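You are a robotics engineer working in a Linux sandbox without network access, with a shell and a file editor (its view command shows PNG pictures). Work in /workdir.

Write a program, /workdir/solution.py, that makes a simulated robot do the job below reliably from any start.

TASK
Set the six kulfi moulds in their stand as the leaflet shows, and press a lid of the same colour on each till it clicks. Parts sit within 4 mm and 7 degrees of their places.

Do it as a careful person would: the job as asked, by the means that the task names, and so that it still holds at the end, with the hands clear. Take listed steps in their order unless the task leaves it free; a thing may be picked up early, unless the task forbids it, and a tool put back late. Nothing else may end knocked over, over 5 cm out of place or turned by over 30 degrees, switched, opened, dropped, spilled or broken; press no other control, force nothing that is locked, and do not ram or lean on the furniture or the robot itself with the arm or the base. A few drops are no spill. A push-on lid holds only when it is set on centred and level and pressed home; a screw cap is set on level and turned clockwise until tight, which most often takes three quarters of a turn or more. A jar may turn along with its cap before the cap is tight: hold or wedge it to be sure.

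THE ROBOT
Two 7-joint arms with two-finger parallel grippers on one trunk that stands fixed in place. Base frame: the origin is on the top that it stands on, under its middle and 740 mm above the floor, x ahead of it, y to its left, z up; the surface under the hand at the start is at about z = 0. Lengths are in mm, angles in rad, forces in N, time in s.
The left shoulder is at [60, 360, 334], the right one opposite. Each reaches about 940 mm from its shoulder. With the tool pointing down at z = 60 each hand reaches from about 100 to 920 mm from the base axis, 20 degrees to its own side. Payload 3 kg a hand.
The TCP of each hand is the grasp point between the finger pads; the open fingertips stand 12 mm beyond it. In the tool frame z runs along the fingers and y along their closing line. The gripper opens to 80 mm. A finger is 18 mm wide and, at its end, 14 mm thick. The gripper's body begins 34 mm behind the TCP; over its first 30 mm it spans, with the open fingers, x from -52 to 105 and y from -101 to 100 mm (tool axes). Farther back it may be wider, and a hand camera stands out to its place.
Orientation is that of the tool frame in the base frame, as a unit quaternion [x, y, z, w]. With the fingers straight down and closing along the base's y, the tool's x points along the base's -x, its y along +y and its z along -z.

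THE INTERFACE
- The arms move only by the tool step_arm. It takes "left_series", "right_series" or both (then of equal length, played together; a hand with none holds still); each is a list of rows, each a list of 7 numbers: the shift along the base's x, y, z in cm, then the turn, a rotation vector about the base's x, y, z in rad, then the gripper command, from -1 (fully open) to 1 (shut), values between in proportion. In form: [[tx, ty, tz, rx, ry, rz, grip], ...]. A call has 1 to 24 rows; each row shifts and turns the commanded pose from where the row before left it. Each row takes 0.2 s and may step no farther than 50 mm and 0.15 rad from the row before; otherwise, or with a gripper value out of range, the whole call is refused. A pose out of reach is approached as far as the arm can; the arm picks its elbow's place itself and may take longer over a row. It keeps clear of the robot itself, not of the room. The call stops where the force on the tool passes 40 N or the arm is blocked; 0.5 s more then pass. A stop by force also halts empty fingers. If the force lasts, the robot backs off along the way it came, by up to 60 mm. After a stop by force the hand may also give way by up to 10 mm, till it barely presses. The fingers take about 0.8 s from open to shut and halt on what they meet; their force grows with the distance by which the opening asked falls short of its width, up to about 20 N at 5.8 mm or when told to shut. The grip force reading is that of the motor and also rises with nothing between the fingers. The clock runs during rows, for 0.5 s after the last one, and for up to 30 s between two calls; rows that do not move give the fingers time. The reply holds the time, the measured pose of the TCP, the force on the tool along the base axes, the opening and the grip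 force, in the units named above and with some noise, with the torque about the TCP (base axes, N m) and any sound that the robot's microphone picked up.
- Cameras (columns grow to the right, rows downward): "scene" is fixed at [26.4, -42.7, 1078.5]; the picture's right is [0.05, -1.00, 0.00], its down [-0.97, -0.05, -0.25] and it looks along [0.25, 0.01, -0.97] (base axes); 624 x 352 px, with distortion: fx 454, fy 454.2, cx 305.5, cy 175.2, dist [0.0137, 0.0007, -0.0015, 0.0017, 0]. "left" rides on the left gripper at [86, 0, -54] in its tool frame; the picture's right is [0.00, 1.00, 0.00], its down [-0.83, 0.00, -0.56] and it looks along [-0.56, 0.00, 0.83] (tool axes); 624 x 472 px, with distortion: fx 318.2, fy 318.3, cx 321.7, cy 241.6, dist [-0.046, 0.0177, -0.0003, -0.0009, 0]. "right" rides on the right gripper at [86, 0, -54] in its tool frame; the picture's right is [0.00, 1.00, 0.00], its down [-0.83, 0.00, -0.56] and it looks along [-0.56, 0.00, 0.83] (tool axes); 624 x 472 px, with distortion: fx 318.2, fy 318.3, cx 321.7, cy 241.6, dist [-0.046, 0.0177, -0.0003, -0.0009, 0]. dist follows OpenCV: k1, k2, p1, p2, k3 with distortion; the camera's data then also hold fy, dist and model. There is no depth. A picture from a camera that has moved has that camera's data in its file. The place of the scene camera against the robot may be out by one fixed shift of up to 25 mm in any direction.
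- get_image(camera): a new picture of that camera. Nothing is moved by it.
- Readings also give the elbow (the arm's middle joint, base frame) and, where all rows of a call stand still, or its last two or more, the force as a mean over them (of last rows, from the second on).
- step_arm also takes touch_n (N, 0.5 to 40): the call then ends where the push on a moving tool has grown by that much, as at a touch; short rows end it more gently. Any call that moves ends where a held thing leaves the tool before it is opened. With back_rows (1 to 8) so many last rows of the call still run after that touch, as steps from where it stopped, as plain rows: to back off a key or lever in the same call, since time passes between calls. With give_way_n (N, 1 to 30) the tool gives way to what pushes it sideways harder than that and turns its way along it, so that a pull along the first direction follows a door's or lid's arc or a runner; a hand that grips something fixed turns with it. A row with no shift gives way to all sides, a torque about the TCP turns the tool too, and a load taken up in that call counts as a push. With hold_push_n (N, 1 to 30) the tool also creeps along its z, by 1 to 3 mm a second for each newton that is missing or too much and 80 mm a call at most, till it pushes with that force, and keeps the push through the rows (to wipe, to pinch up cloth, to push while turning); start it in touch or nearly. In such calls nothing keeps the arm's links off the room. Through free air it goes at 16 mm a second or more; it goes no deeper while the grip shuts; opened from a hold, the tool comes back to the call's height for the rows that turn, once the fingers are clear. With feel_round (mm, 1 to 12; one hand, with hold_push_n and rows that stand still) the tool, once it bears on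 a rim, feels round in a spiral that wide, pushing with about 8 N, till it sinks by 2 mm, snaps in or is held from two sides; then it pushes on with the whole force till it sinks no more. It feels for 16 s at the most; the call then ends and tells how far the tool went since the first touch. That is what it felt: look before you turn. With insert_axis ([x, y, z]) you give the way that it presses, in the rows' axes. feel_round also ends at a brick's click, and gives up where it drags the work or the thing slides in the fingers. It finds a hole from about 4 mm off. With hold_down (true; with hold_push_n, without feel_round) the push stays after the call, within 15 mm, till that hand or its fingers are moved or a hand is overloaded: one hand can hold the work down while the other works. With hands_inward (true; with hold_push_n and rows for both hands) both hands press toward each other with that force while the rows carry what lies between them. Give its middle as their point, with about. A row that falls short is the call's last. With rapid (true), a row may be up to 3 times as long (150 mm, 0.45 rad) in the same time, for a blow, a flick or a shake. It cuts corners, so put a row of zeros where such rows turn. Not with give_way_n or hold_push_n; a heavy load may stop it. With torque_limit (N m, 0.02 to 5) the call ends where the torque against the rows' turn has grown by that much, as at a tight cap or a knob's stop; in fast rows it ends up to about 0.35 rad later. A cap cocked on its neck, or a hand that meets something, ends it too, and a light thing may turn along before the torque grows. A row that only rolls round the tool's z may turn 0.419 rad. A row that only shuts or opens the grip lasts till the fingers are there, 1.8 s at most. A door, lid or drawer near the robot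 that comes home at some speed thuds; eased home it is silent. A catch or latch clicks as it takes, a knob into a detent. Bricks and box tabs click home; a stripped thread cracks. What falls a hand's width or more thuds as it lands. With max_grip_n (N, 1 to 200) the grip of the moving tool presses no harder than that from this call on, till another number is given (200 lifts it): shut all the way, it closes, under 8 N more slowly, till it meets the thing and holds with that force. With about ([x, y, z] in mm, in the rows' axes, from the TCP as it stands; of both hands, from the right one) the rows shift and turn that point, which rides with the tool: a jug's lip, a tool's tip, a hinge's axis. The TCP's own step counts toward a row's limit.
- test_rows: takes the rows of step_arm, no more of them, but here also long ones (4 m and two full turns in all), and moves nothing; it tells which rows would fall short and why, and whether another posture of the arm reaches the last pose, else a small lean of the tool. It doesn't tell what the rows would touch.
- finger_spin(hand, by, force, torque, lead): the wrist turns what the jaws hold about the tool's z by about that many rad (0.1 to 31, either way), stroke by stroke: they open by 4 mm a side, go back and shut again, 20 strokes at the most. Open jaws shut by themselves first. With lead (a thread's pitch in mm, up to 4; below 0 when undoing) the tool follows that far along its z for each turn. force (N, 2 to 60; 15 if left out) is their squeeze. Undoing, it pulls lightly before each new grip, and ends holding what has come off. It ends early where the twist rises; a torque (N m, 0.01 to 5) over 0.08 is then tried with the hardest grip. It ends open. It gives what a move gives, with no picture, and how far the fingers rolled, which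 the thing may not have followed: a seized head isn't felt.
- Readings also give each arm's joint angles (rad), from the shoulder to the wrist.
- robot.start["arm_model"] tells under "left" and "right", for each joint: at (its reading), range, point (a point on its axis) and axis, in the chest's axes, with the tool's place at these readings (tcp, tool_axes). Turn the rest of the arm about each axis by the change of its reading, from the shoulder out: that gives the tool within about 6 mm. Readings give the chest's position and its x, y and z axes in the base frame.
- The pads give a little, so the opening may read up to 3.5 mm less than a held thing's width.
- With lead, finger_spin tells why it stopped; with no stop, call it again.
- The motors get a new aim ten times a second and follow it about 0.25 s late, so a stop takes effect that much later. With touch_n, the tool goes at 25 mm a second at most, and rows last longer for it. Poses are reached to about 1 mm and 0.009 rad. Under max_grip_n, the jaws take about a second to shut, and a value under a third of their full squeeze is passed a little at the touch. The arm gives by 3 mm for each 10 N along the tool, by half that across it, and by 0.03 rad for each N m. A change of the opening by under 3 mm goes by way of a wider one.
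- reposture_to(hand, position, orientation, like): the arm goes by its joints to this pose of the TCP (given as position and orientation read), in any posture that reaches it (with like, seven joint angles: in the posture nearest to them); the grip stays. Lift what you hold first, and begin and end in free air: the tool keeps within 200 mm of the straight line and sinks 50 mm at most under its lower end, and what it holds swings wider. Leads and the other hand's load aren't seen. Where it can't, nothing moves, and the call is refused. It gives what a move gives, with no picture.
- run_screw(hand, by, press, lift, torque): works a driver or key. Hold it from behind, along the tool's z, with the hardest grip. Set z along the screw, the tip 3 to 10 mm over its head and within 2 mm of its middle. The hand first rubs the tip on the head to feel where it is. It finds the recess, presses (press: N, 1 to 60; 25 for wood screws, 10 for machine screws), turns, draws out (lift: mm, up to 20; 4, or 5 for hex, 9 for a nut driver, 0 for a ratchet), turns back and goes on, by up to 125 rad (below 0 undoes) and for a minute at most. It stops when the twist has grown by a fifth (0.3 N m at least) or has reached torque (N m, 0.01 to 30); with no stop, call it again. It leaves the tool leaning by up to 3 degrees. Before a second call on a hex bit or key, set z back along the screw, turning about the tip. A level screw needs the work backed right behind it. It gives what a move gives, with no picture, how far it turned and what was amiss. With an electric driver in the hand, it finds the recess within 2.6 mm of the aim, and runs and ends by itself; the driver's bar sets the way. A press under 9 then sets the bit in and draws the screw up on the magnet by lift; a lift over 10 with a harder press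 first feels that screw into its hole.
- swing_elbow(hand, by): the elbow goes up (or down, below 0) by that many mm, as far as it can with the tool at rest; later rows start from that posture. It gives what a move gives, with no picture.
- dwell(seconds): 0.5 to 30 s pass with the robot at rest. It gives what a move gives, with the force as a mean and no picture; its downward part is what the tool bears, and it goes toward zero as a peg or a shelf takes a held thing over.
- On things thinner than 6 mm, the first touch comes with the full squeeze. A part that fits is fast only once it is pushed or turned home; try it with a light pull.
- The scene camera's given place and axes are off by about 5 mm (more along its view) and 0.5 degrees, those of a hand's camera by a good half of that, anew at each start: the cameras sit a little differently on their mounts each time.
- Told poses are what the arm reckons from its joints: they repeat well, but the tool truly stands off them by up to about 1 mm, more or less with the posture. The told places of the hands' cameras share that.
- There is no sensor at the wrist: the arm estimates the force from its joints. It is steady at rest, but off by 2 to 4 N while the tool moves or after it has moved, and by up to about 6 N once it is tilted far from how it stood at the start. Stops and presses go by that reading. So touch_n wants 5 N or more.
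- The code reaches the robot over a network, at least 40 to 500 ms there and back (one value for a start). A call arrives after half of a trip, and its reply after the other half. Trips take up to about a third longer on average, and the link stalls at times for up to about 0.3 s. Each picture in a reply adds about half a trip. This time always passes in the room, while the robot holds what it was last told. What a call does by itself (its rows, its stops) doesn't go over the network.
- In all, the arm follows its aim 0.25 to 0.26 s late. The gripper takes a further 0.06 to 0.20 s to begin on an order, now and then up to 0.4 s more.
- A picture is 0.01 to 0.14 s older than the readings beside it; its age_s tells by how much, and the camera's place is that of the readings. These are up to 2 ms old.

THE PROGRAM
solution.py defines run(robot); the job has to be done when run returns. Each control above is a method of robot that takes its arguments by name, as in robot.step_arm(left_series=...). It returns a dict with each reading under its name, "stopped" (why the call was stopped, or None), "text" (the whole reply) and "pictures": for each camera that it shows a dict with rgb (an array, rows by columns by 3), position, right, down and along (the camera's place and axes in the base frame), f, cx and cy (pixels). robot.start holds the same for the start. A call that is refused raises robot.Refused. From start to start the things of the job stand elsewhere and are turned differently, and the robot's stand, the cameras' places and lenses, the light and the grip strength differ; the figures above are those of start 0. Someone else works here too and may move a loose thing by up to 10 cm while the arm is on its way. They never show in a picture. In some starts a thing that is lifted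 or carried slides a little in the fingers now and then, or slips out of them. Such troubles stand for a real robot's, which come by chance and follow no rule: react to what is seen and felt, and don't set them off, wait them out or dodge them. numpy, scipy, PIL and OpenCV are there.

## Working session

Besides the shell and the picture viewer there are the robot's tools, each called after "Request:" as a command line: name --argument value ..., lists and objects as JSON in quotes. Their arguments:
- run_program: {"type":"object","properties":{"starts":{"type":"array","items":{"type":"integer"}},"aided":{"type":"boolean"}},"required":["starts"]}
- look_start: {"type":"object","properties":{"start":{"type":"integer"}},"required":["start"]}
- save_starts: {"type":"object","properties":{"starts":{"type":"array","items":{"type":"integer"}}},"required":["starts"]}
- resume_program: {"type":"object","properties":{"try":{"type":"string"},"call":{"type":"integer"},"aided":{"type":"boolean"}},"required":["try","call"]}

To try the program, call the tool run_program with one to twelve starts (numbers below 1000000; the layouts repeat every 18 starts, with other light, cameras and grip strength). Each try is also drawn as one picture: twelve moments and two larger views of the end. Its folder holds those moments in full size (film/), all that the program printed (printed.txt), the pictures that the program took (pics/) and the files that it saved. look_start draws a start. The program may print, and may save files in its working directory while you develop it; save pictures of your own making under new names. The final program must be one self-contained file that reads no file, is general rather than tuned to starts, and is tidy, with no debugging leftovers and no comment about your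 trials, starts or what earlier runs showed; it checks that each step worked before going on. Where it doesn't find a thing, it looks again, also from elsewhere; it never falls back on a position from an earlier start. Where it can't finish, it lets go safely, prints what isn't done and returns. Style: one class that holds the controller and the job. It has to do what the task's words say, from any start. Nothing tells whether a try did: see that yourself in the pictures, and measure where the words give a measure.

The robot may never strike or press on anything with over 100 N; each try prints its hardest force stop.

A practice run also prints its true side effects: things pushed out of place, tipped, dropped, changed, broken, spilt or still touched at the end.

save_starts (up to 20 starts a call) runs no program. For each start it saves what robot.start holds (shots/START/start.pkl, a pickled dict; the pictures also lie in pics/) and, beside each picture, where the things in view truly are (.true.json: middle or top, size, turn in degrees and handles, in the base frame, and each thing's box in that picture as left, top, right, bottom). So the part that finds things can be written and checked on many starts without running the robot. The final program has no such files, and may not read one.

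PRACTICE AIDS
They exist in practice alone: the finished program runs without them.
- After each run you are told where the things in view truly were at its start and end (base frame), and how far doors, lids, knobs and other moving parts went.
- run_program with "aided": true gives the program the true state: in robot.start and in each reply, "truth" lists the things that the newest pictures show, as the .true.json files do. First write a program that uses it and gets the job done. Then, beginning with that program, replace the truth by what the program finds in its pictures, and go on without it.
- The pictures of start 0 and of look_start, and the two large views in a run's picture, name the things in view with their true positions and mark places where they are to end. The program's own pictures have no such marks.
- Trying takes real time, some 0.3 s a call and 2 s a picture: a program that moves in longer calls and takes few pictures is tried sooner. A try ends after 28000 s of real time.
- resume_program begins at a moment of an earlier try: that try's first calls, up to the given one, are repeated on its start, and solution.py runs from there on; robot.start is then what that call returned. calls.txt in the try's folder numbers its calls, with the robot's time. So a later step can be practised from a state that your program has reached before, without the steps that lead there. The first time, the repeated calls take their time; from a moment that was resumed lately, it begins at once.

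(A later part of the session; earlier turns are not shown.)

```bash
cd /workdir && cat src/e_table.py src/f_plan.py src/g_survey.py
```

```text
    # ------------------------------------------------------------------ the leaflet, the trays and other things

    def leaflet_place(self, values):
        """The pose of the leaflet's sheet, from the middle of its foot and its yaw."""
        lean = Rotation.from_euler("y", LEAFLET_LEAN).as_matrix()
        return np.array([values[0], values[1], 0.0]), self.turn(values[2]) @ lean

    @staticmethod
    def leaflet_edges(eye=None):
        foot = [(0, y, 0) for y in np.arange(5 - LEAFLET_HALF, LEAFLET_HALF, 6)]
        sides = [(0, side * LEAFLET_HALF, z) for side in (1, -1) for z in np.arange(5, LEAFLET_HEIGHT, 5)]
        return np.array(foot + sides), np.array([(0, 1.0, 0)] * len(foot) + [(0, 0, 1.0)] * len(sides))

    def read_leaflet(self, view):
        """The leaflet's pose, with the colour that its picture from above gives each hole; or None."""
        blobs = [(centre, colour) for colour in COLOURS for centre in self.patches(view, colour, 3000, 0.62)]
        eye = self.eye(view)[0]
        for seed, _ in blobs if len(blobs) >= len(DISCS) else []:
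            group = sorted(blobs, key=lambda blob: np.linalg.norm(blob[0] - seed))[:len(DISCS)]
            pixels = np.array([centre for centre, _ in group])
            rays = self.rays(view, pixels)
            spots = (eye + rays * (55 - eye[2]) / rays[:, 2:])[:, :2]
            along = np.linalg.svd(spots - spots.mean(0))[2][0]
            along *= np.sign(along[1])
            rows = np.argsort(-spots @ (along[1], -along[0])).reshape(2, 3)
            order = np.concatenate([row[np.argsort(spots[row] @ along)] for row in rows])

            def misfit(values):
                origin, frame = self.leaflet_place(values)
                return (self.project(view, origin + np.array(DISCS) @ frame.T) - pixels[order]).ravel()

            best = least_squares(misfit, [*(spots.mean(0) - DISCS[1][1] * along), np.arctan2(-along[0], along[1])])
            if np.abs(best.fun).max() < 3.0:
                leaflet = self.fit(view, self.leaflet_edges, self.leaflet_place, best.x, (5, 6, 0.03))
                leaflet.colours = [group[k][1] for k in order]
                return leaflet
        return None

    def leaflet_points(self):
        """Points on the leaflet's sheet and on the prop behind it."""
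        x, y, yaw = self.leaflet.values
        ridge = LEAFLET_HEIGHT * np.tan(LEAFLET_LEAN)
        local = [(foot + share * (ridge - foot), across, share * LEAFLET_HEIGHT) for foot in (0, LEAFLET_DEPTH)
                 for share in np.linspace(0, 1, 24) for across in np.linspace(-LEAFLET_HALF, LEAFLET_HALF, 31)]
        return (x, y, 0) + np.array(local) @ self.turn(yaw).T

    def block(self, values, half):
        """The corners of a level box that stands on the table, given the pose of its top."""
        origin, axes = self.level_place(values)
        return origin + np.array(list(itertools.product((-half[0], half[0]), (-half[1], half[1]),
                                                        (0, -origin[2])))) @ axes.T

    def carve_clutter(self, view):
        """Strike off the clutter map the space through which this view sees bare wood, or a thing that is known."""
        wood = (view.hue > 11) & (view.hue < 32) & (view.saturation > 0.15) & (view.saturation < 0.7)
        unknown = 1 - cv2.morphologyEx(wood.astype(np.uint8), cv2.MORPH_OPEN, np.ones((7, 7), np.uint8))
        bodies = [self.body(part, 4) for part in self.known_parts()] + [self.block(self.stand, np.add(STAND_HALF, 5))]
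        for points in bodies + [self.block(tray, np.add(TRAY_HALF, 6)) for tray in self.trays]:
            self.blank(view, unknown, points)
        self.clutter &= self.sample((1 - unknown) * view.clear, self.project(view, SPACE)) == 0

    def clutter_points(self):
        """Points on the outside of the space that has never been seen empty and rests on the table."""
        ground = self.clutter[..., 0].copy()
        if self.leaflet:
            ground &= KDTree(self.leaflet_points()[:, :2]).query(SPACE[:, :, 0, :2])[0] > 20
        ground = ndimage.binary_dilation(ndimage.binary_opening(ground, np.ones((3, 3))), np.ones((5, 5)))
        solid = self.clutter & ground[..., None]
        return SPACE[solid & ~ndimage.binary_erosion(solid)]

    # ------------------------------------------------------------------ keeping clear

    def hole_centre(self, hole, z):
        return np.array([*self.stand[:2], z]) + self.turn(self.stand[3]) @ (*HOLES[hole], 0)

    def floor_at(self, point):
        """The height of what lies under a point: a tray's floor, or the table."""
        inside = [np.all(np.abs((point - tray[:3]) @ self.turn(tray[3]))[:2] < TRAY_HALF) for tray in self.trays]
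        return TRAY_FLOOR if any(inside) else 0.0

    def obstacles(self, hand, but=()):
        """Points on all that the hand has to miss, each with the room to leave round it, and on the clutter."""
        columns = [(0, 0, 0), *(SHOULDER * (1, side, 0) for side in SIDE.values())]
        pieces = [(self.ring(65, z, 24)[0] + foot, 10.0) for foot in columns for z in range(0, 400, 25)]
        other = self.viewpoint(OTHER[hand], *VIEWPOINTS[-1])
        for low, high in HAND_BOXES:
            local = list(itertools.product(*(np.linspace(a, b, 5) for a, b in zip(low, high))))
            pieces.append((other[:3] + np.array(local) @ self.tool_axes(other).T, 25.0))
        if self.leaflet:
            pieces.append((self.leaflet_points(), 14.0))
        for tray in self.trays:
            rim = self.rectangle(np.subtract(TRAY_HALF, 3), -4, corner=4.0, step=4.0)[0]
            pieces.append((tray[:3] + rim @ self.turn(tray[3]).T, 5.0))
        if self.stand is not None:
            plate = [self.rectangle(np.subtract(STAND_HALF, inset), z, corner=0.0, step=6.0)[0]
                     for inset, z in ((0, -42), (0, -28), (0, -14), (0, -2), (15, -2), (35, -2), (55, -2))]
            pieces.append((self.stand[:3] + np.vstack(plate) @ self.turn(self.stand[3]).T, 4.0))
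        for part in self.known_parts():
            if not any(part is spared for spared in but):
                (r0, z0), (r1, z1) = PROFILE[part.kind][1:]
                rings = [self.ring(r0 + share * (r1 - r0), z0 + share * (z1 - z0), 30)[0]
                         for share in np.linspace(0, 1, int(HEIGHT[part.kind] / 12) + 2)]
                pieces.append((part.origin + np.vstack(rings + [self.ring(11, -1, 8)[0]]) @ part.axes.T, 2.0))
        solid = np.vstack([points for points, _ in pieces])
        return Record(points=solid, tree=KDTree(solid), clutter=self.clutter_points(),
                      room=np.concatenate([np.full(len(points), room) for points, room in pieces]))

    def crowding(self, world, pose, gap, load=None):
        """How tight it is round the hand and its load at a pose: 0 with ample room, infinite in touch."""
        tool = self.tool_axes(pose)
        boxes = [(pose[:3], tool, low, high, 4.0) for low, high in HAND_BOXES]
        for sign in (1, -1):
            for width, out, z0, z1 in ((9, 14, -9, 12), (11, 22, -20, -9), (13, 30, -34, -20)):
                y0, y1 = sorted((sign * min(gap / 2, 25), sign * (gap / 2 + out)))  # with the way that they shut
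                boxes.append((pose[:3], tool, (-width, y0, z0), (width, y1, z1), 0.0))
        if load:
            radius, carried = RADIUS[load.kind], self.carried(load, pose)
            boxes.append((carried.origin, carried.axes, (-radius, -radius, -HEIGHT[load.kind]), (radius, radius, 0), 0))
        near = np.linalg.norm(world.points - (pose[:3] - 90 * tool[:, 2]), axis=1) < 240
        clutter = world.clutter[np.linalg.norm(world.clutter - (pose[:3] - 50 * tool[:, 2]), axis=1) < 160]
        points, room, cost = np.vstack([world.points[near], clutter]), world.room[near], 0.0
        for origin, axes, low, high, margin in boxes:
            local = (points - origin) @ axes
            beyond = np.maximum(low - local, local - high)
            distance = np.linalg.norm(np.maximum(beyond, 0), axis=1) + np.minimum(beyond.max(1), 0) - margin
            clearance = np.min(distance[:len(room)] - room, initial=np.inf)
            if clearance < 0 or origin[2] + np.minimum(axes[2] * low, axes[2] * high).sum() < margin:
                return np.inf
            cost += max(0.0, 1 - clearance / (12 + 4 * margin)) ** 2
            cost += max(0.0, 1.5 - np.min(distance[len(room):], initial=np.inf) / 8)
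        return cost

    def screening(self, hand, world, pose, part):
        """How much stands between the hand's camera at a pose and a part: from 0 to 1."""
        eye = pose[:3] + self.tool_axes(pose) @ self.mounts[hand].place
        line = np.linspace(part.origin + 15 * UP, eye, 12)
        return max(0.0, 1 - world.tree.query(line)[0].min() / 20)

    def strain(self, hand, pose):
        """How near the arm is to the ends of its range at a pose: 0 at ease, infinite beyond them."""
        along = self.tool_axes(pose)[:, 2]
        flange = pose[:3] - 207 * along - SHOULDER * (1, SIDE[hand], 1)
        outward = flange - (flange @ along) * along
        wrist = flange - 88 * outward / np.linalg.norm(outward)
        span = np.linalg.norm(wrist)
        forearm = np.arccos(min(1.0, (span ** 2 + FOREARM ** 2 - UPPER_ARM ** 2) / (2 * span * FOREARM))) + 0.21
        bend = np.arccos(wrist @ along / span) - forearm
        twist = SIDE[hand] * (pose[3] - self.azimuth(hand, pose))
        slack = np.array([(span - 203) / 60, (705 - span) / 60, (bend + 0.5) / 0.35, (twist + 3.45) / 0.6,
                          (1.9 - twist) / 0.5, (SIDE[hand] * pose[1] + 400) / 200])
        return np.inf if slack.min() < 0 else np.sum(np.maximum(0, 1 - slack) ** 2) + 0.02 * twist ** 2

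    @staticmethod
    def alike(a, b):
        return np.linalg.norm((a - b)[:2]) < 70 and np.abs(a - b)[3:] @ (1, 3, 3) < 0.5

    def trouble(self, hand, world, poses, gap, load=None):
        """The cost of the worst of these poses, and more where something went wrong before."""
        worst = max(self.strain(hand, pose) for pose in poses)
        for pose in poses[::-1]:
            if worst < np.inf:
                worst = max(worst, self.strain(hand, pose) + self.crowding(world, pose, gap, load))
        return worst + 1.5 * sum(side == hand and self.alike(pose, poses[-1]) for side, pose in self.failures)

    def yaws(self, hand, point):
        return self.azimuth(hand, point) + SIDE[hand] * np.radians(np.arange(-190, 101, 10))

    def routes(self, hand, world, goal):
        """Clear ways to a pose, each a list of poses: the straight one first, then by way of a corner."""
        start, gap = self.pose(hand), max(self.gap(hand), 40 * (1 - self.grip[hand]))
        ways = [[goal]]
        for z in (max(start[2], goal[2]), 200.0, HIGH):
            up, over = (pose + max(0.0, z - pose[2]) * RISE for pose in (start, goal))
            ways.append([up, over, goal])
            for x, share in itertools.product((290.0, 350.0, 410.0, 470.0), (0.2, 0.5, 0.8)):
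                corner = np.r_[x, (up + share * (over - up))[1:]]
                ways.append([up, corner, over, goal])
                ways.append([up, np.r_[corner[:3], up[3:]], np.r_[corner[:3], over[3:]], over, goal])
        ways = [[b for a, b in zip([start, *way], way) if np.abs(b - a).max() > 1e-6] or [goal] for way in ways]
        ways.sort(key=lambda way: np.linalg.norm(np.diff([start, *way], axis=0) * (1, 1, 1, 60, 60, 60), axis=1).sum())
        ends = max(self.crowding(world, pose, gap, self.held) for pose in (start, goal))
        for allowed in (min(ends, 3.0) + 0.4, 1e3):
            for way in ways:
                poses = self.spaced(start, way, 25.0, 0.25)
                if all(self.strain(hand, pose) < np.inf for pose in poses[2:]) and all(
                        self.crowding(world, pose, gap, self.held) <= allowed for pose in poses):
                    yield way

    def try_travel(self, hand, poses):
        """Go to the first of these poses, if there is a clear way and the arm can follow the rest too."""
        self.park(OTHER[hand])
        for way in itertools.islice(self.routes(hand, self.obstacles(hand), poses[0]), 2):
            if self.in_reach(hand, way + poses[1:]):
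                self.move(hand, way)
                return True
        return False

    def travel(self, hand, choices):
        if not any(self.try_travel(hand, poses) for poses in choices):
            raise self.Setback(f"the {hand} hand has no clear way")

    def viewpoint(self, hand, x, y, pitch):
        return np.array([x, SIDE[hand] * y, HIGH, 0.0, pitch, 0.0])

    def park(self, hand):
        """Take a hand up and to its own side, with its elbow on top."""
        home, start = self.viewpoint(hand, *VIEWPOINTS[-1]), self.pose(hand)
        if np.linalg.norm((start - home)[:3]) < 20:
            return
        wound = abs(self.reading[f"{hand}_joint angles"][2]) > 1.0
        if start[2] < MEETING[2] - 40:
            goal = self.viewpoint(hand, *VIEWPOINTS[-2]) if wound else home
            ways = itertools.islice(self.routes(hand, self.obstacles(hand), goal), 4)
            way = next((way for way in ways if self.in_reach(hand, way)), [np.r_[start[:2], HIGH, start[3:]], goal])
            self.move(hand, way)
        if wound or abs(start[4]) + abs(start[5]) > 1.2:
            self.swing(hand, home[:3], self.tool_axes(home), POSTURE)
        if np.linalg.norm((self.pose(hand) - home)[:3]) > 20:
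            self.move(hand, [home])

    def best_few(self, options, count=5):
        """The cheapest of some (cost, poses), leaving out those much like a cheaper one."""
        chosen = []
        for cost, poses in sorted(options, key=lambda option: option[0]):
            if cost < np.inf and not any(self.alike(poses[-1], other[-1]) for _, other in chosen):
                chosen.append((cost, poses))
        return chosen[:count]

    # ------------------------------------------------------------------ getting to know the table

    def look_round(self):
        """Pictures from high over the table, from other places each time."""
        shift = [(0, 0, 0), (-30, 70, 0), (25, -50, 0), (-45, -90, -0.1)][self.surveys % 4]
        self.surveys += 1
        views = []
        for hand in sorted(SIDE, key=lambda hand: SIDE[hand] * self.pose(hand)[1]):
            self.park(hand)
        for hand in SIDE:
            for x, y, pitch in np.add(VIEWPOINTS, shift):
                self.move(hand, [self.viewpoint(hand, x, min(y, 450), pitch)])
                view = self.look(hand)
                carrying = self.held and self.held.hand == hand
                views.append(self.without(view, [self.carried(self.held)] if carrying else []))
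            self.park(hand)
        return views

    def note_stand(self, values):
        """Keep the stand's pose, and move the parts that sit in it along."""
        stand = np.array([values[0], values[1], STAND_TOP, values[3]])
        for part in self.seated.values():
            part.origin = stand[:3] + self.turn(stand[3] - self.stand[3]) @ (part.origin - self.stand[:3])
        self.stand = stand

    def find_stand(self, views):
        """Its back row stays the one that it was, and is at first the far one."""
        heading = -np.pi / 2 if self.stand is None else self.stand[3]
        fits = [self.find_level(view, self.filled_stand_edges, STAND_TOP, 2.0, heading) for view in views]
        best = max(fits, key=lambda fit: fit.support * fit.seen)
        if best.support * best.seen < 0.45:
            raise self.Setback("the stand isn't to be seen")
        self.note_stand(best.values)

    def find_trays(self, views):
        stand, fits = self.block(self.stand, np.add(STAND_HALF, 4)), []
        for view in (self.without(view, self.known_parts(), [stand]) for view in views):
            fits.append(self.find_level(view, self.tray_edges, TRAY_RIM, 0.3))
            fits += [self.fit(view, self.tray_edges, self.level_place, tray, (5, 5, 0.3, 0.03)) for tray in self.trays]
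        self.trays = []
        for fit in sorted(fits, key=lambda fit: -fit.support * fit.seen):
            apart = all(np.linalg.norm((fit.values - tray)[:2]) > 170 for tray in self.trays)
            if apart and fit.support > 0.45 and fit.seen > 0.5:
                self.trays.append(fit.values)

    def calibrate(self, hand):
        """Look at the stand with the wrist turned three ways, which shows how the camera sits."""
        self.park(OTHER[hand])
        views, world = [], self.obstacles(hand)
        for twist in (1.5, 0.0, -1.5):
            yaw = self.azimuth(hand, self.stand) + SIDE[hand] * twist
            poses = [np.array([*self.stand[:2], z, yaw, pitch, 0.0]) for z in (190, 240, 300) for pitch in (0.0, 0.4)]
            self.travel(hand, [[pose] for pose in poses if self.trouble(hand, world, [pose], 80.0) < 2.0])
            views.append(self.look(hand))
        for span in ((10, 10, 4, 0.04), (2, 2, 1, 0.01), (2, 2, 1, 0.01)):
            fits = [(view, self.fit(view, self.stand_edges, self.level_place, self.stand, span)) for view in views]
            if min(fit.support for _, fit in fits) < 0.45:
                self.mounts[hand].error = np.zeros(6)
                raise self.Setback("the stand isn't where it was")
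            (x, y, yaw), misfit = self.adjust_mount(hand, fits)
            self.note_stand((x, y, STAND_TOP, yaw))
        if misfit > 0.6:
            self.mounts[hand].error = np.zeros(6)
            raise self.Setback(f"the {hand} camera's views of the stand disagree")
        self.mounts[hand].known = True

    def find_parts(self, views):
        """Find the loose parts, and note those that have come to sit in their places."""
        self.parts = self.locate_parts([self.without(view, self.seated.values()) for view in views])
        for kind, colour in itertools.product(PROFILE, COLOURS):
            for _ in range(2 - sum((part.kind, part.colour) == (kind, colour)
                                   for part in filter(None, [*self.known_parts(), self.held]))):
                stray = self.find_stray([self.without(view, self.known_parts()) for view in views], kind, colour)
                self.parts += [stray] if stray else []
        for hole, part in itertools.product(range(len(HOLES)), self.parts):
            miss = part.origin - self.hole_centre(hole, SEATED[part.kind])
            if (np.linalg.norm(miss[:2]) < 7 and abs(miss[2]) < 9 and part.colour == self.leaflet.colours[hole]
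                    and (part.kind == "mould" or hole in self.clicked)):
                part.origin, part.axes = part.origin - miss, np.eye(3)
                self.seated[hole, part.kind] = part
        self.parts = [part for part in self.parts if not any(part is other for other in self.seated.values())]

    def survey(self):
        """Find the leaflet, the stand, the trays and the loose parts, and what else is in the way."""
        views = self.look_round()
        leaflets = [leaflet for leaflet in map(self.read_leaflet, views) if leaflet and leaflet.support > 0.5
                    and sorted(leaflet.colours) == sorted(2 * list(COLOURS))]
        self.leaflet = max(leaflets, key=lambda leaflet: leaflet.support * leaflet.seen, default=self.leaflet)
        if not self.leaflet:
            raise self.Setback("the leaflet can't be read")
        views = [self.without(view, bodies=[self.leaflet_points()]) for view in views]
        self.find_stand([view for view in views if self.eye(view)[1][2, 2] < -0.98])
        for hand in SIDE:
            if not self.mounts[hand].known:
                self.calibrate(hand)
        self.find_parts(views)
        self.find_trays(views)
        for part in self.parts:
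            level = self.floor_at(part.origin) + HEIGHT[part.kind]
            if part.axes[2, 2] > 0.99 and abs(part.origin[2] - level) < 5:
                part.origin[2] = level
        self.clutter[:] = True
        for view in views:
            self.carve_clutter(view)
```

```bash
cd /workdir && cat src/h_job.py; echo -------; cat debug_tail.py; echo ------; cat drop_tail.py
```

```text
    # ------------------------------------------------------------------ a part in the fingers

    def held_place(self, pose, hold):
        """A held part's origin and axes.

        The hold is its origin's offset from the TCP in its own axes, then the tool's pitch and roll
        at which it is upright.
        """
        axes = self.tool_axes(pose) @ self.tool_axes((0, 0, 0, 0, *hold[3:])).T
        return pose[:3] + axes @ hold[:3], axes

    def hold_of(self, pose, part):
        """The hold that the fingers get on a part when they shut at this pose."""
        x, _, z = part.axes[:, 2] @ self.tool_axes(pose)
        hold = np.array([0.0, 0.0, 0.0, np.arctan2(x, -z), 0.0])
        hold[:3] = (part.origin - pose[:3]) @ self.held_place(pose, hold)[1] * (1, 0, 1)
        return hold

    def carried(self, load, pose=None):
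        origin, axes = self.held_place(self.pose(load.hand) if pose is None else pose, load.hold)
        return Record(kind=load.kind, colour=load.colour, origin=origin, axes=axes)

    def pose_for(self, hold, origin, yaw):
        """The tool's pose that has a held part upright with its origin here."""
        return np.array([*(origin - self.turn(yaw) @ hold[:3]), yaw, *hold[3:]])

    def fingertips(self, pose):
        """The height of the lower fingertip at a pose."""
        return pose[2] - np.abs(self.tool_axes(pose)[2]) @ (9, 40, 12)

    def holds(self):
        return self.held is not None and abs(self.gap(self.held.hand) - 2 * RADIUS[self.held.kind] + 4) < 9

    def check_hold(self):
        if not self.holds():
            raise self.Setback(f"the {self.held.colour} {self.held.kind} isn't in the fingers")

    def measure_hold(self, view):
        """See how the part sits in the fingers; tell whether that is about as it was thought to."""
        def fit(guess, span):
            return self.fit(view, lambda eye: self.part_edges(load.kind, eye),
                            lambda hold: self.held_place(pose, hold), guess, span)

        self.check_hold()
        load, pose = self.held, self.pose_of(view.hand, view.tcp, view.tool)
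        narrow, wide = (1.5, 0.7, 1.5, 0.02, 0.01), (6, 1, 6, 0.12, 0.02)
        best = fit(load.hold, narrow)
        for pitch, slide in itertools.product((0.0, -0.2, 0.2, -0.4, 0.4, -0.6, 0.6), (0.0, -9.0, 9.0)):
            other = fit(fit(load.hold + (0, 0, slide, pitch, 0), wide).values, narrow)
            best = other if other.support > best.support + 0.05 + 0.2 * abs(pitch) else best
            if best.support > 0.45:
                break
        if best.support < 0.35:
            raise self.Setback(f"the {load.colour} {load.kind} sits oddly in the fingers")
        change, load.hold = best.values - load.hold, best.values
        return np.linalg.norm(change[:3]) < 5 and abs(change[3]) < 0.1

    def let_go(self, lift):
        """Open the fingers a little and draw the hand straight up."""
        hand, self.held = self.held.hand, None
        self.set_fingers(hand, self.gap(hand) + 11)
        self.move(hand, [self.pose(hand) + lift * RISE], step=25.0)
        return hand

    # ------------------------------------------------------------------ fetching

    def setting_options(self, hand, world, kind, hole, hold):
        """Ways to bring a part with this hold down on its place: (cost, poses from the first look to the end)."""
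        target, options = self.hole_centre(hole, SEATED[kind]), []
        for yaw in self.yaws(hand, target):
            seated = self.pose_for(hold, target, yaw)
            poses = [seated + 92 * RISE, seated]
            if kind == "lid":  # first a little beyond, where the camera sees the rim past the lid
                beyond = (58 - 15 * hold[3]) * np.array([np.cos(yaw), np.sin(yaw), 0, 0, 0, 0])
                poses = [seated + 35 * RISE + beyond, seated + 65 * RISE, seated]
            options.append((self.trouble(hand, world, poses, 2 * RADIUS[kind] + 10), poses))
        return options

    def grasps(self, hand, part, pitch):
        """Poses with the fingers across a part's axis, and pitched against it by this much: (cost, pose)."""
        axis, floor = part.axes[:, 2], self.body(part)[:, 2].min()
        lean = Rotation.align_vectors([axis], [UP])[0].as_matrix()
        for yaw in np.radians(np.arange(0, 360, 10)):
            tool = lean @ self.tool_axes((0, 0, 0, yaw, pitch, 0))
            pose = self.pose_of(hand, part.origin - GRIP_DEPTH[part.kind] * axis, tool)
            if abs(pose[4]) < 1.05 and abs(pose[5]) < 0.4:
                cost = 0.4 * abs(pitch) + 0.4 * abs(pose[4]) + 3 * abs(pose[5])
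                yield cost, pose + max(0.0, floor + 2 - self.fingertips(pose)) * RISE
                if part.kind == "lid" and abs(pitch) < 0.25 and floor < TRAY_RIM:  # over a tray's rim
                    yield cost + 1.5, pose + max(0.0, TRAY_RIM + 1.5 - self.fingertips(pose)) * RISE

    def grasp_options(self, part, hole):
        """Ways to take a part such that it can be set on its place too, the best first: (hand, poses)."""
        found = []
        for hand in SIDE:
            world = self.obstacles(hand, but=[part, self.seated.get((hole, "mould"))])
            options = []
            for pitch in PITCHES:
                setting = None
                for cost, grasp in self.grasps(hand, part, pitch):
                    hover = np.r_[grasp[:2], max(HOVER[part.kind], grasp[2] + 70), grasp[3:]]
                    cost += self.trouble(hand, world, [grasp, (grasp + hover) / 2, hover], OPENING[part.kind])
                    if cost < np.inf:
                        setting = setting or self.setting_options(hand, world, part.kind, hole,
                                                                  self.hold_of(grasp, part))
                        cost += min(2.5, *(0.5 * option[0] for option in setting))
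                        cost += self.screening(hand, world, hover, part) + max(0, -SIDE[hand] * grasp[1]) / 120
                        options.append((cost, [hover, grasp]))
            found += [(cost, hand, poses) for cost, poses in self.best_few(options)]
        return [(hand, poses) for _, hand, poses in sorted(found, key=lambda option: option[0])]

    def approach(self, kind, hole):
        """Bring a hand over a part that suits this hole; tell the part, the hand and its poses there and below."""
        colour = self.leaflet.colours[hole]
        parts = [part for part in self.parts if (part.kind, part.colour) == (kind, colour)]
        for part in sorted(parts, key=lambda part: np.linalg.norm(part.origin - self.stand[:3])):
            for hand, poses in self.grasp_options(part, hole):
                self.grip[hand] = 1 - OPENING[kind] / 40
                if self.try_travel(hand, poses):
                    return part, hand, poses
        raise self.Setback(f"no loose {colour} {kind} is {'within reach' if parts else 'to be seen'}")

    def clear_view(self, view, part):
        """The view with the held part masked, and those that stand between the camera and this one."""
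        def distance(other):
            return np.linalg.norm((other.origin - self.eye(view)[0])[:2])

        nearer = [other for other in self.known_parts() if distance(other) < distance(part) - 20]
        return self.without(view, nearer + ([self.carried(self.held)] if self.held else []))

    def at_height(self, view, part, z):
        """Slide a fitted part along a steep line of sight to the height at which it has to be."""
        ray = part.origin - self.eye(view)[0]
        if ray[2] < -0.6 * np.linalg.norm(ray):
            part.origin = part.origin + ray * (z - part.origin[2]) / ray[2]
        return part

    def sight(self, view, part, span):
        """Bring a loose part's pose up to date from a near view; tell how far it has shifted and tilted."""
        view = self.clear_view(view, part)
        seen = self.fit_loose(view, self.fit_loose(view, part, span, 0.03 * span[0]), (1, 1, 1), 0.03)
        if part.axes[2, 2] > 0.999:
            level = self.fit_part(view, part.kind, self.upright_place, part.origin, span)
            z = self.floor_at(level.origin) + HEIGHT[part.kind]
            if level.score > seen.score - 0.14:
                seen = self.at_height(view, level, z) if abs(level.origin[2] - z) < 3.0 else level
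        if seen.score < 0.35 or seen.colour != part.colour:
            raise self.Setback(f"the {part.colour} {part.kind} isn't where it was")
        shift, tilt = seen.origin - part.origin, np.linalg.norm(seen.axes[:, 2] - part.axes[:, 2])
        part.origin, part.axes = seen.origin, seen.axes
        return shift, tilt

    def fetch(self, kind, hole):
        """Take up a part of the colour that belongs in this hole."""
        for _ in range(3):
            part, hand, (hover, grasp) = self.approach(kind, hole)
            view = self.look(hand)
            shift, tilt = self.sight(view, part, (8, 8, 4))
            if np.linalg.norm(shift) < 4 and tilt < 0.1:
                break
        upside_down = kind == "lid" and self.hollowness(view, part) > 0.15
        self.move(hand, [grasp + np.r_[shift, 0, 0, 0]], step=20.0, touch_n=9)
        if np.linalg.norm(self.sight(self.look(hand), part, (3, 3, 1))[0][:2]) > 3.5:
            raise self.Setback(f"the {part.colour} {kind} has shifted")
        self.grasp(hand, part)
        self.parts = [other for other in self.parts if other is not part]
        pose = self.pose(hand)
        self.move(hand, [np.r_[pose[:2], hover[2], pose[3:]]], step=25.0)
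        self.check_hold()
        if upside_down:
            self.hand_over()

    def grasp(self, hand, part):
        """Shut the fingers on a part, and make sure by their gap that they have it and nothing else."""
        self.set_fingers(hand, 0.0)
        if not -10 < self.gap(hand) - 2 * RADIUS[part.kind] < 1.2:
            raise self.Setback(f"the fingers didn't shut on the {part.colour} {part.kind} as they should")
        self.held = Record(kind=part.kind, colour=part.colour, hand=hand, misses=0,
                           hold=self.hold_of(self.pose(hand), part))

    def hand_over(self):
        """Turn the held lid over: the other hand takes it from the opposite side, with its fingers crosswise."""
        def face_other_hand(hand, tcp, pitch):
            tool = self.tool_axes((0, 0, 0, SIDE[hand] * np.pi / 2, np.pi / 2 + pitch, np.pi / 4))
            if not self.swing(hand, tcp, tool):
                raise self.Setback("the hands can't meet")

        giver, taker = self.held.hand, OTHER[self.held.hand]
        aside = np.array([0.0, SIDE[giver], 0.0, 0.0, 0.0, 0.0])
        self.park(giver)
        self.set_fingers(taker, OPENING["lid"])
        face_other_hand(giver, np.array(MEETING), self.held.hold[3])
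        self.measure_hold(self.look(giver))
        lid = self.turned_over(self.carried(self.held))
        tcp = lid.origin - GRIP_DEPTH["lid"] * lid.axes[:, 2]
        face_other_hand(taker, tcp - 130 * aside[:3], 0.0)
        self.move(taker, [np.r_[tcp, self.pose(taker)[3:]]], step=20.0, touch_n=9)
        self.grasp(taker, lid)
        self.set_fingers(giver, OPENING["lid"])
        self.move(giver, [self.pose(giver) + 130 * aside], step=20.0)
        self.park(giver)
        self.park(taker)
        self.check_hold()

    # ------------------------------------------------------------------ carrying

    def carry(self, options):
        """Carry the held part to the start of the best of the options(); give the view from there, or None."""
        for _ in range(4):
            hand = self.held.hand
            if not any(self.try_travel(hand, poses) for _, poses in self.best_few(options(), 8)):
                return None
            view = self.look(hand)
            if self.measure_hold(view):
                return view
        raise self.Setback(f"the {self.held.colour} {self.held.kind} keeps sliding in the fingers")

    def carry_to(self, hole):
        load = self.held
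        world = self.obstacles(load.hand, but=[self.seated.get((hole, "mould"))])
        return self.carry(lambda: self.setting_options(load.hand, world, load.kind, hole, load.hold))

    def free_spots(self, hand, world):
        """Roomy patches of the table within easy reach, well apart from each other."""
        spots = SPACE[:, :, 0][(np.abs(SPACE[:, :, 0, 0] - 430) < 200) & (np.abs(SPACE[:, :, 0, 1]) < 500)]
        low = np.vstack([world.points[world.points[:, 2] < 150], world.clutter])
        room = KDTree(low[:, :2]).query(spots[:, :2])[0]
        worth = np.minimum(room, 110) - 0.2 * np.linalg.norm(spots - (440, SIDE[hand] * 150, 0), axis=1)
        chosen = []
        for k in np.argsort(-worth):
            if room[k] > 45 and len(chosen) < 8 and all(np.linalg.norm(spots[k] - spot) > 80 for spot in chosen):
                chosen.append(spots[k])
        return chosen

    def resting_pose(self, load, spot, yaw, pitch):
        """The tool's pose that has a held part over a spot, with it or the fingers just short of touching."""
        pose = self.pose_for(np.r_[load.hold[:3], pitch, load.hold[4]], spot, yaw)
        lowest = min(self.body(self.carried(load, pose))[:, 2].min(), self.fingertips(pose))
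        return pose + (self.floor_at(spot) + 4 - lowest) * RISE

    def put_down(self):
        """Stand the held part on a free patch of the table, as upright as the hand allows."""
        def options():
            for spot, share in itertools.product(self.free_spots(hand, world), (1.0, 0.8, 0.5)):
                pitch = share * load.hold[3]
                for yaw in self.yaws(hand, spot)[::2]:
                    down = self.resting_pose(load, spot, yaw, pitch)
                    poses = [down + 100 * RISE, down + 50 * RISE, down]
                    yield self.trouble(hand, world, poses, self.gap(hand) + 14, load) + 8 * (1 - share), poses

        load, hand = self.held, self.held.hand
        world = self.obstacles(hand)
        if not self.carry(options):
            raise self.Setback(f"there is no room to put the {load.colour} {load.kind} down")
        origin = self.carried(load).origin
        origin[2] = self.floor_at(origin) + HEIGHT[load.kind]
        down = self.resting_pose(load, origin, *self.pose(hand)[3:5])
        self.move(hand, [down + 8 * RISE], step=20.0, touch_n=9)
        self.glide(hand, [down - 7 * RISE], step=3.0, touch_n=6)
        self.parts.append(Record(kind=load.kind, colour=load.colour, origin=origin, axes=np.eye(3)))
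        self.let_go(100.0)

    # ------------------------------------------------------------------ setting

    def sight_stand(self, view):
        """Bring the stand's pose up to date from a near view."""
        view = self.without(view, [*self.known_parts(), self.carried(self.held)])
        fit = self.fit(view, self.stand_edges, self.level_place, self.stand, (6, 6, 0.3, 0.04))
        if fit.support < 0.5:
            raise self.Setback("the stand isn't where it was")
        self.note_stand(fit.values)

    def sight_seated(self, view, hole, kind, span):
        """Make sure by sight that a part sits in its place, and note where exactly."""
        centre = self.hole_centre(hole, SEATED[kind])
        part = self.seated.pop((hole, kind), Record(origin=centre))
        view = self.clear_view(view, part)
        seen = self.fit_part(view, kind, self.upright_place, np.r_[part.origin[:2], centre[2]], span,
                             STAND_TOP + 4 - SEATED["mould"])
        if (seen.score < 0.35 or seen.colour != self.leaflet.colours[hole] or abs(seen.origin[2] - centre[2]) > 4
                or np.linalg.norm((self.at_height(view, seen, centre[2]).origin - centre)[:2]) > 5):
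            raise self.Setback(f"the {self.leaflet.colours[hole]} {kind} isn't seen to sit in its place")
        self.seated[hole, kind] = seen

    def seat_mould(self, view, hole):
        """Lower the held mould into its hole till it stands on the floor of the stand."""
        self.sight_stand(view)
        hand, hold = self.held.hand, self.held.hold
        seated = self.pose_for(hold, self.hole_centre(hole, SEATED["mould"]), self.pose(hand)[3])
        self.move(hand, [seated + 85 * RISE])
        self.settle(hand, seated + 47 * RISE, 0.8)
        self.glide(hand, [seated - 3 * RISE], step=5.0, touch_n=7)
        if self.pose(hand)[2] > seated[2] + 4:
            raise self.Setback("the mould met something on its way into the hole")
        self.sight_seated(self.look(self.let_go(80.0)), hole, "mould", (3, 3, 3))

    def press_lid(self, view, hole):
        """Centre the held lid on its mould and press it on till it clicks; without a click, lift it again."""
        self.sight_seated(view, hole, "mould", (4, 4, 0.05))
        hand, home = self.held.hand, np.r_[self.seated[hole, "mould"].origin[:2], SEATED["lid"]]
        self.move(hand, [self.pose_for(self.held.hold, home + 16 * UP, self.pose(hand)[3])], step=15.0)
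        self.measure_hold(self.look(hand))
        seated = self.pose_for(self.held.hold, home, self.pose(hand)[3])
        self.settle(hand, seated + 14 * RISE, 0.35)
        self.heard.clear()
        self.glide(hand, [np.r_[self.pose(hand)[:2], seated[2] - 6, self.pose(hand)[3:]]], step=2.0, touch_n=14)
        if any("snap" in sound or "click" in sound for sound in self.heard):
            self.clicked.add(hole)
            self.sight_seated(self.look(self.let_go(65.0)), hole, "lid", (3, 3, 3))
        else:
            self.held.misses += 1
            self.failures.append((hand, self.pose(hand)))
            self.move(hand, [self.pose(hand) + 45 * RISE], step=15.0)
            self.measure_hold(self.look(hand))

    # ------------------------------------------------------------------ the job

    def draw_back(self):
        """Open the hands that hold nothing, and take both up from the work."""
        if not self.holds():
            self.held = None
        for hand in SIDE:
            pose = self.pose(hand)
            if not (self.held and self.held.hand == hand):
                self.set_fingers(hand, min(80.0, max(self.gap(hand) + 10, 60.0)))
            if pose[2] < 170:
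                self.move(hand, [np.r_[pose[:2], 175.0, pose[3:]]], step=25.0)

    def do_step(self, hole, kind):
        """Fetch a part and set it in its place, taking it anew if the first hold doesn't allow that."""
        if self.held and (self.held.kind, self.held.colour) != (kind, self.leaflet.colours[hole]):
            self.put_down()
        for _ in range(5):
            if not self.held:
                self.fetch(kind, hole)
            view = self.carry_to(hole) if self.held.misses < 2 else None
            if view:
                (self.seat_mould if kind == "mould" else self.press_lid)(view, hole)
            else:
                self.put_down()
            if (hole, kind) in self.seated:
                return
        raise self.Setback(f"the {kind} won't go into its place")

    def undone(self):
        """The steps that are left, in the leaflet's order."""
        return [(hole, kind) for kind in PROFILE for hole in range(len(HOLES)) if (hole, kind) not in self.seated]

    def work(self):
        """Do the steps in their order; after a setback, look over the table again."""
        setbacks, surveyed = Counter(), False
        while self.undone() and setbacks[self.undone()[0]] < TRIES:
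            step = self.undone()[0]
            try:
                if surveyed:
                    self.do_step(*step)
                else:
                    self.draw_back()
                    self.survey()
                    surveyed = True
            except (self.Setback, self.robot.Refused) as setback:
                print(f"At the {step[1]} of the {PLACES[step[0]]} hole: {setback}.")
                self.failures += [(hand, self.pose(hand)) for hand in SIDE]
                setbacks[step] += 1
                surveyed = False

    def run(self):
        for hand in SIDE:
            pose = self.pose(hand)
            self.glide(hand, [np.r_[pose[:2], max(pose[2], HIGH + 10), pose[3:]]])
        self.work()
        with suppress(self.Setback, self.robot.Refused):
            self.draw_back()
            if self.held:
                self.put_down()
        for hand in SIDE:
            with suppress(self.Setback, self.robot.Refused):
                self.park(hand)
        left = [f"the {kind} of the {PLACES[hole]} hole" for hole, kind in self.undone()]
        print(f"Not done: {', '.join(left)}." if left else "All six moulds are in the stand with their lids on.")


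def run(robot):
    KulfiJob(robot).run()
-------


import pickle, time, traceback, functools
np.set_printoptions(precision=2, suppress=True, linewidth=200)
class Dbg(KulfiJob):
    n = 0
    def log(self, *a):
        with open('log.txt', 'a') as f: print(f"[{self.reading['time_s']:6.1f}]", *a, file=f)
    def send(self, hand, rows, **o):
        r = super().send(hand, rows, **o)
        self.log('send', hand, len(rows), o, self.pose(hand), 'F', self.reading[hand+'_force'], 'gap', self.gap(hand), self.reading.get('heard') or '', r or '')
        return r
    def in_reach(self, hand, goals):
        r = super().in_reach(hand, goals)
        if not r: self.log('not in reach', hand, np.array(goals).tolist())
        return r
    def look(self, hand):
        r = self.robot.get_image(camera=hand); p = r['pictures'][hand]
        self.n += 1; self.truth = r.get('truth')
        state = {k: getattr(self, k) for k in ('stand', 'trays', 'held', 'mounts', 'parts', 'seated', 'leaflet', 'clutter', 'grip')}
        pickle.dump(dict(hand=hand, pic=p, reading={k: v for k, v in self.reading.items() if k != 'pictures'}, truth=self.truth, state=state), open(f'view{self.n:03d}.pkl', 'wb'))
        self.log('look', self.n, hand)
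        if self.truth:
            c = self.pose(hand)[:3]
            for t in self.truth:
                if 'mould' in t['name'] and (np.hypot(*(c[:2] - t['centre'][:2])) < 40 or t['tilt'] > 5): self.log('    truth', t['name'], t['centre'], t['foot_top_z'], 'tilt', t['tilt'])
        return self.make_view(hand, p, self.pose(hand)[:3], self.gap(hand))
    def fit_part(self, view, kind, *a, **k):
        r = super().fit_part(view, kind, *a, **k)
        who = traceback.extract_stack()[-2].name
        if who == '<listcomp>': who = traceback.extract_stack()[-3].name
        if who == 'fit_loose': who = ''.join(f.name for f in traceback.extract_stack()[-4:-2])
        if 'find_' not in who: self.log('   ', who, kind, r.colour, r.values, r.origin if len(r.values) > 3 else '', 'sup %.2f score %.2f seen %.2f' % (r.support, r.score, r.seen))
        return r
    def measure_hold(self, view):
        r = super().measure_hold(view); self.log('    hold', self.held.hold, r); return r
    def swing(self, hand, *a):
        r = super().swing(hand, *a); self.log('swing', hand, r, self.pose(hand), self.reading[hand + '_joint angles'], self.reading[hand + '_elbow'], self.reading.get('stopped') or ''); return r
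    def put_down(self):
        self.log('put_down'); return super().put_down()
    def draw_back(self):
        self.log('draw_back'); return super().draw_back()
    def note_stand(self, v):
        super().note_stand(v); self.log('    stand', self.stand)
    def survey(self):
        t = time.time()
        try: super().survey()
        finally: self.log('survey', round(time.time() - t), [(p.kind, p.colour, p.origin.round().astype(int).tolist(), *([p.axes[:, 2]] if p.axes[2, 2] < .999 else [])) for p in self.parts], self.trays, [m.error * [1, 1, 1, 1e3, 1e3, 1e3] for m in self.mounts.values()])
    def do_step(self, *a):
        self.log('==== step', a); return super().do_step(*a)

class Timed:
    def __init__(s, r): s.r = r; s.t = {}; s.start = r.start; s.Refused = r.Refused
    def __getattr__(s, k):
        def f(**a):
            t = time.time()
            try: return getattr(s.r, k)(**a)
            finally: s.t[k] = round(s.t.get(k, 0) + time.time() - t, 2)
        return f

def run(robot):
    t = time.time(); robot = Timed(robot); j = Dbg(robot)
    try: j.run()
    finally: print('real', round(time.time() - t), robot.t, 'cpu', round(time.process_time()), 'views', j.n)
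------


class Drop(Dbg):
    """dev only: lets parts fall on the way, to practise the recovery"""
    plan = None
    def __init__(self, robot):
        super().__init__(robot)
        self.rng = np.random.default_rng(int(abs(robot.start['left_position'][0] * 1000 + robot.start['right_position'][1] * 77 + np.asarray(robot.start['pictures']['left']['rgb']).sum())))
        self.dropped = set(); self.arm = False
    def carry_to(self, hole):
        key = (hole, self.held.kind)
        if key not in self.dropped:
            self.dropped.add(key)
            if self.held.kind == 'lid' and len([k for k in self.dropped if k[1] == 'lid']) == 1 and FLIP:
                self.log('FLIP'); self.hand_over(); self.put_down(); raise self.Setback('flipped for practice')
            self.arm = self.rng.random() < CHANCE
        return super().carry_to(hole)
    def send(self, hand, rows, **o):
        if self.arm and self.held and self.held.hand == hand and len(rows) > 3:
            self.arm = False
            k = int(self.rng.integers(0, len(rows) - 2))
            self.grip[hand] = -1.0
            rows = rows[:k] + [r[:6] + [-1.0] for r in rows[k:k + 2]]
            super().send(hand, rows, **o); self.log('DROP', self.held.kind, self.held.colour)
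            return 'dropped for practice'
        return super().send(hand, rows, **o)

CHANCE, FLIP = 0.4, True
def run(robot):
    t = time.time(); robot = Timed(robot); j = Drop(robot)
    try: j.run()
    finally: print('real', round(time.time() - t), robot.t, 'cpu', round(time.process_time()), 'views', j.n)
```

```bash
cd /workdir; ls runs; for d in runs/011_* runs/010_* runs/009_*; do echo $d; grep -h "^At the\|Not done\|All six" $d/printed.txt | head -8; done
```

```text
002_start3
003_start0
004_start0
005_start0
005_start1
005_start2
005_start3
005_start4
005_start5
005_start6
005_start7
005_start8
006_start0
007_start0
008_start1
008_start2
008_start3
009_start16
010_start1
010_start10
010_start11
010_start2
010_start4
010_start5
010_start6
010_start7
010_start8
010_start9
011_start10
011_start11
011_start12
011_start13
011_start2
011_start4
011_start5
011_start7
011_start8
011_start9
012_start0
012_start14
012_start15
012_start17
012_start3
012_start6
runs/011_start10
All six moulds are in the stand with their lids on.
runs/011_start11
At the lid of the front right hole: the yellow lid isn't where it was.
All six moulds are in the stand with their lids on.
runs/011_start12
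All six moulds are in the stand with their lids on.
runs/011_start13
At the lid of the front middle hole: there is no room to put the green lid down.
At the lid of the front middle hole: there is no room to put the green lid down.
At the lid of the front middle hole: there is no room to put the green lid down.
At the lid of the front middle hole: there is no room to put the green lid down.
At the lid of the front middle hole: there is no room to put the green lid down.
At the lid of the front middle hole: there is no room to put the green lid down.
At the lid of the front middle hole: there is no room to put the green lid down.
Not done: the lid of the front middle hole, the lid of the front left hole.
runs/011_start2
At the mould of the front middle hole: the green mould isn't where it was.
All six moulds are in the stand with their lids on.
runs/011_start4
At the lid of the back left hole: the yellow lid isn't where it was.
At the lid of the front right hole: the right hand didn't arrive: stopped in row 6 (right hand): the force on the tool changed by as much as was asked; the commanded pose now lies on the row's line, as far along as the tool got.
All six moulds are in the stand with their lids on.
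runs/011_start5
At the mould of the back middle hole: the green mould isn't where it was.
At the lid of the back right hole: the right hand didn't arrive: stopped in row 5 (right hand): the force on the tool passed its limit at 40 N (the readings are from after the stop); the commanded pose is now the measured one.
At the lid of the back left hole: the yellow mould isn't seen to sit in its place.
At the lid of the front right hole: the left hand didn't arrive: stopped in row 5 (left hand): the force on the tool passed its limit at 40 N (the readings are from after the stop); the commanded pose is now the measured one.
At the lid of the front right hole: the left hand didn't arrive: stopped in row 6 (left hand): the force on the tool changed by as much as was asked; the commanded pose now lies on the row's line, as far along as the tool got.
At the lid of the front right hole: the left hand didn't arrive: stopped in row 6 (left hand): the force on the tool changed by as much as was asked; the commanded pose now lies on the row's line, as far along as the tool got.
At the lid of the front right hole: the left hand didn't arrive: stopped in row 6 (left hand): the force on the tool changed by as much as was asked; the commanded pose now lies on the row's line, as far along as the tool got.
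At the lid of the front right hole: the yellow lid isn't where it was.
runs/011_start7
At the lid of the back middle hole: the green lid isn't where it was.
All six moulds are in the stand with their lids on.
runs/011_start8
All six moulds are in the stand with their lids on.
runs/011_start9
All six moulds are in the stand with their lids on.
runs/010_start1
runs/010_start10
Not done: [('lid', 2), ('lid', 3), ('lid', 4), ('lid', 5)]
runs/010_start11
Not done: [('mould', 1), ('mould', 2), ('mould', 3), ('mould', 4), ('mould', 5), ('lid', 0), ('lid', 1), ('lid', 2), ('lid', 3), ('lid', 4), ('lid', 5)]
runs/010_start2
Not done: [('lid', 0), ('lid', 1), ('lid', 2), ('lid', 3), ('lid', 4), ('lid', 5)]
runs/010_start4
Not done: [('lid', 2), ('lid', 3), ('lid', 4), ('lid', 5)]
runs/010_start5
runs/010_start6
runs/010_start7
Not done: [('lid', 1), ('lid', 2), ('lid', 3), ('lid', 4), ('lid', 5)]
runs/010_start8
Not done: [('lid', 2), ('lid', 3), ('lid', 4), ('lid', 5)]
runs/010_start9
Not done: [('mould', 4), ('mould', 5), ('lid', 0), ('lid', 1), ('lid', 2), ('lid', 3), ('lid', 4), ('lid', 5)]
runs/009_start16
```

```bash
cd /workdir && cat off.py surv.py t31.py diag2.py; nproc; free -g
```

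```text
import pickle,glob,types,numpy as np,cv2,time
from scipy.spatial.transform import Rotation
np.set_printoptions(precision=2,suppress=True,linewidth=200)
src=''.join(open(f).read() for f in sorted(glob.glob('/workdir/src/*.py')))
M=types.ModuleType('sol'); exec(compile(src,'sol','exec'),M.__dict__); open('/tmp/sol.py','w').write(src)
def job(start):
    s=pickle.load(open(f'/workdir/shots/{start}/start.pkl','rb')) if isinstance(start,int) else start
    r=types.SimpleNamespace(start=s)
    if '__init__' in M.KulfiJob.__dict__: return M.KulfiJob(r)
    j=M.KulfiJob(); j.robot=r
    j.pose=lambda h:(np.array(s[h+'_position']),Rotation.from_quat(s[h+'_orientation']).as_matrix())
    j.mounts={h:j.set_up_camera(h) for h in M.HANDS}
    return j
def survey(i):
    j=job(i); D=pickle.load(open(glob.glob(f'/workdir/runs/*_start{i}/survey.pkl')[0],'rb'))
    V={k:j.make_view(d['hand'],d['pic'],d['pose'][0],80) for k,d in D.items()}
    T={}
    for d in D.values():
        for t in d['truth']: T[(t['name'],round(t['centre'][0]/8),round(t['centre'][1]/8))]=t
    return j,V,list(T.values()),D
def draw(j,view,fits,k=2,crop=None):
    im=cv2.resize((np.clip(view.rgb,0,1)*255).astype(np.uint8),None,fx=k,fy=k,interpolation=cv2.INTER_CUBIC)
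    for f in fits:
        if not hasattr(f,'local'): continue
        o,a=f.place
        for p,w in zip(j.project(view,o+f.local@a.T),f.weight):
            cv2.circle(im,tuple(np.round((p+.5)*k-.5).astype(int)),1,(0,255,255) if w>.3 else (255,0,0),-1)
    if crop is not None:
        c=((crop[0]+.5)*k).astype(int); r=crop[1]*k; im=np.pad(im,((r,r),(r,r),(0,0))); im=im[c[1]:c[1]+2*r,c[0]:c[0]+2*r]
    return im[...,::-1]
def calib(j,V,st):
    out={}
    for h in M.HANDS:
        g=list(st)
        for it in range(3):
            fits=[(V[k],j.fit(V[k],j.stand_edges,j.level_place,g,(6,6,4,.03) if it==0 else (2,2,1,.01))) for k in V if k.startswith(h[0].upper()+'c')]
            p,res=j.adjust_mount(h,fits); g=[*p[:2],46,p[2]]
        out[h]=(p,res,fits)
    return out
def load(run,n,j=None):
    d=pickle.load(open(f'/workdir/runs/{run}/view{n:03d}.pkl','rb'))
    if j is None:
        j=job(0)
        for k,v in d['state'].items(): setattr(j,k,v)
    j.reading=d['reading']; h=d['hand']
    v=j.make_view(h,d['pic'],j.pose(h)[:3],j.gap(h)); v.truth=d['truth']
    return j,v
from off import *
import re
def surveys(run):
    """lists of view numbers of each survey"""
    out=[];cur=[]
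    L=open(f'runs/{run}/log.txt').read().split('\n'); last=None
    for l in L:
        m=re.search(r'send (\w+) \d+ \S+ \[(.*?)\]',l)
        if m: last=np.array(m.group(2).split(),float)
        m=re.search(r' look (\d+)',l)
        if m:
            if last is not None and last[2]>340: cur.append(int(m.group(1)))
            else: cur=[]
            if len(cur)==8: out.append(cur); cur=[]
        if ' survey ' in l: cur=[]
    return out
def setup(run,ns):
    j,_=load(run,ns[-1])
    d=pickle.load(open(f'runs/{run}/view{20:03d}.pkl','rb'))
    if not j.mounts['left'].known: j.mounts=d['state']['mounts']
    j.clutter=np.ones(M.SPACE.shape[:3],bool)
    V=[];T=[]
    for n in ns:
        _,v=load(run,n,j)
        if j.held and j.held.hand==v.hand: v=j.without(v,[j.carried(j.held)])
        V.append(v)
        for t in v.truth or []:
            if not any(t['name']==u['name'] and np.linalg.norm(np.subtract(t['centre'],u['centre']))<15 for u in T): T.append(t)
    return j,V,T
if __name__=='__main__':
    for r in sorted(glob.glob('runs/010_*')): print(r,[s[0] for s in surveys(r[5:])])
from surv import *
import sys
for run in sys.argv[1:]:
    ss=surveys(run); ns=ss[min(1,len(ss)-1)]
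    j,V,T=setup(run,ns)
    j.look_round=lambda:V
    t=time.time(); j.survey(); print(run,ns,'survey',time.time()-t,len(j.parts),len(j.seated))
    for p in j.parts:
        hole=j.leaflet.colours.index(p.colour)
        t=time.time()
        cs=[]; bf=j.best_few
        def b(o,count=5):
            r=bf(o,count); cs.extend(round(c,2) for c,_ in r); return r
        j.best_few=b
        o=j.grasp_options(p,hole); j.best_few=bf
        print(p.kind,p.colour,p.origin,p.axes[:,2],'%.1fs'%(time.time()-t),len(o),sorted(cs)[:3],o[0][0] if o else None,o[0][1][1] if o else None, j.hold_of(o[0][1][1],p) if o else None)
from off import *
import sys
def why(j,hand,world,pose,gap):
    if j.strain(hand,pose)==np.inf: return 'S'
    c=j.crowding(world,pose,gap)
    if c<np.inf: return '%d'%min(9,c*2)
    tool=j.tool_axes(pose)
    for n,(low,high) in enumerate(M.HAND_BOXES):
        if pose[2]+np.minimum(tool[2]*low,tool[2]*high).sum()<4: return '_'
    for n,(low,high) in enumerate(M.HAND_BOXES):
        local=(world.points-pose[:3])@tool
        d=np.linalg.norm(np.maximum(np.maximum(low-local,local-high),0),axis=1)-4-world.room
        if d.min()<0: return 'HCBW'[n]
    return 'f'
def last(run): return int(sorted(glob.glob(f'runs/{run}/view*.pkl'))[-1][-7:-4])
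if __name__=='__main__':
  ims=[]
  for run in sys.argv[1:]:
    n=last(run); j,v=load(run,n)
    for part in j.parts:
        if part.axes[2,2]>.999: continue
        print(run,part.kind,part.colour,part.origin,part.axes[:,2],'low',j.body(part)[:,2].min())
        for hand in M.SIDE:
            w=j.obstacles(hand,but=[part])
            print(hand,' '.join('%.2f:'%p+''.join(why(j,hand,w,g,M.OPENING[part.kind]) for _,g in j.grasps(hand,part,p)) for p in sorted(M.PITCHES)))
        best=None
        for k in range(n-7,n+1):
            _,v=load(run,k,j); d=np.linalg.norm(j.eye(v)[0]-part.origin); p=j.project(v,part.origin)
            if 100<p[0]<520 and 60<p[1]<300 and (best is None or d<best[0]): best=(d,v,p)
        if best: ims.append(draw(j,best[1],[part],2,(best[2],120)))
  ims+= [ims[0]*0]*(-len(ims)%2)
  cv2.imwrite('v/a.png',np.vstack([np.hstack(ims[k:k+2]) for k in range(0,len(ims),2)]))
2
               total        used        free      shared  buff/cache   available
Mem:               3           0           3           0           0           3
Swap:              0           0           0
```

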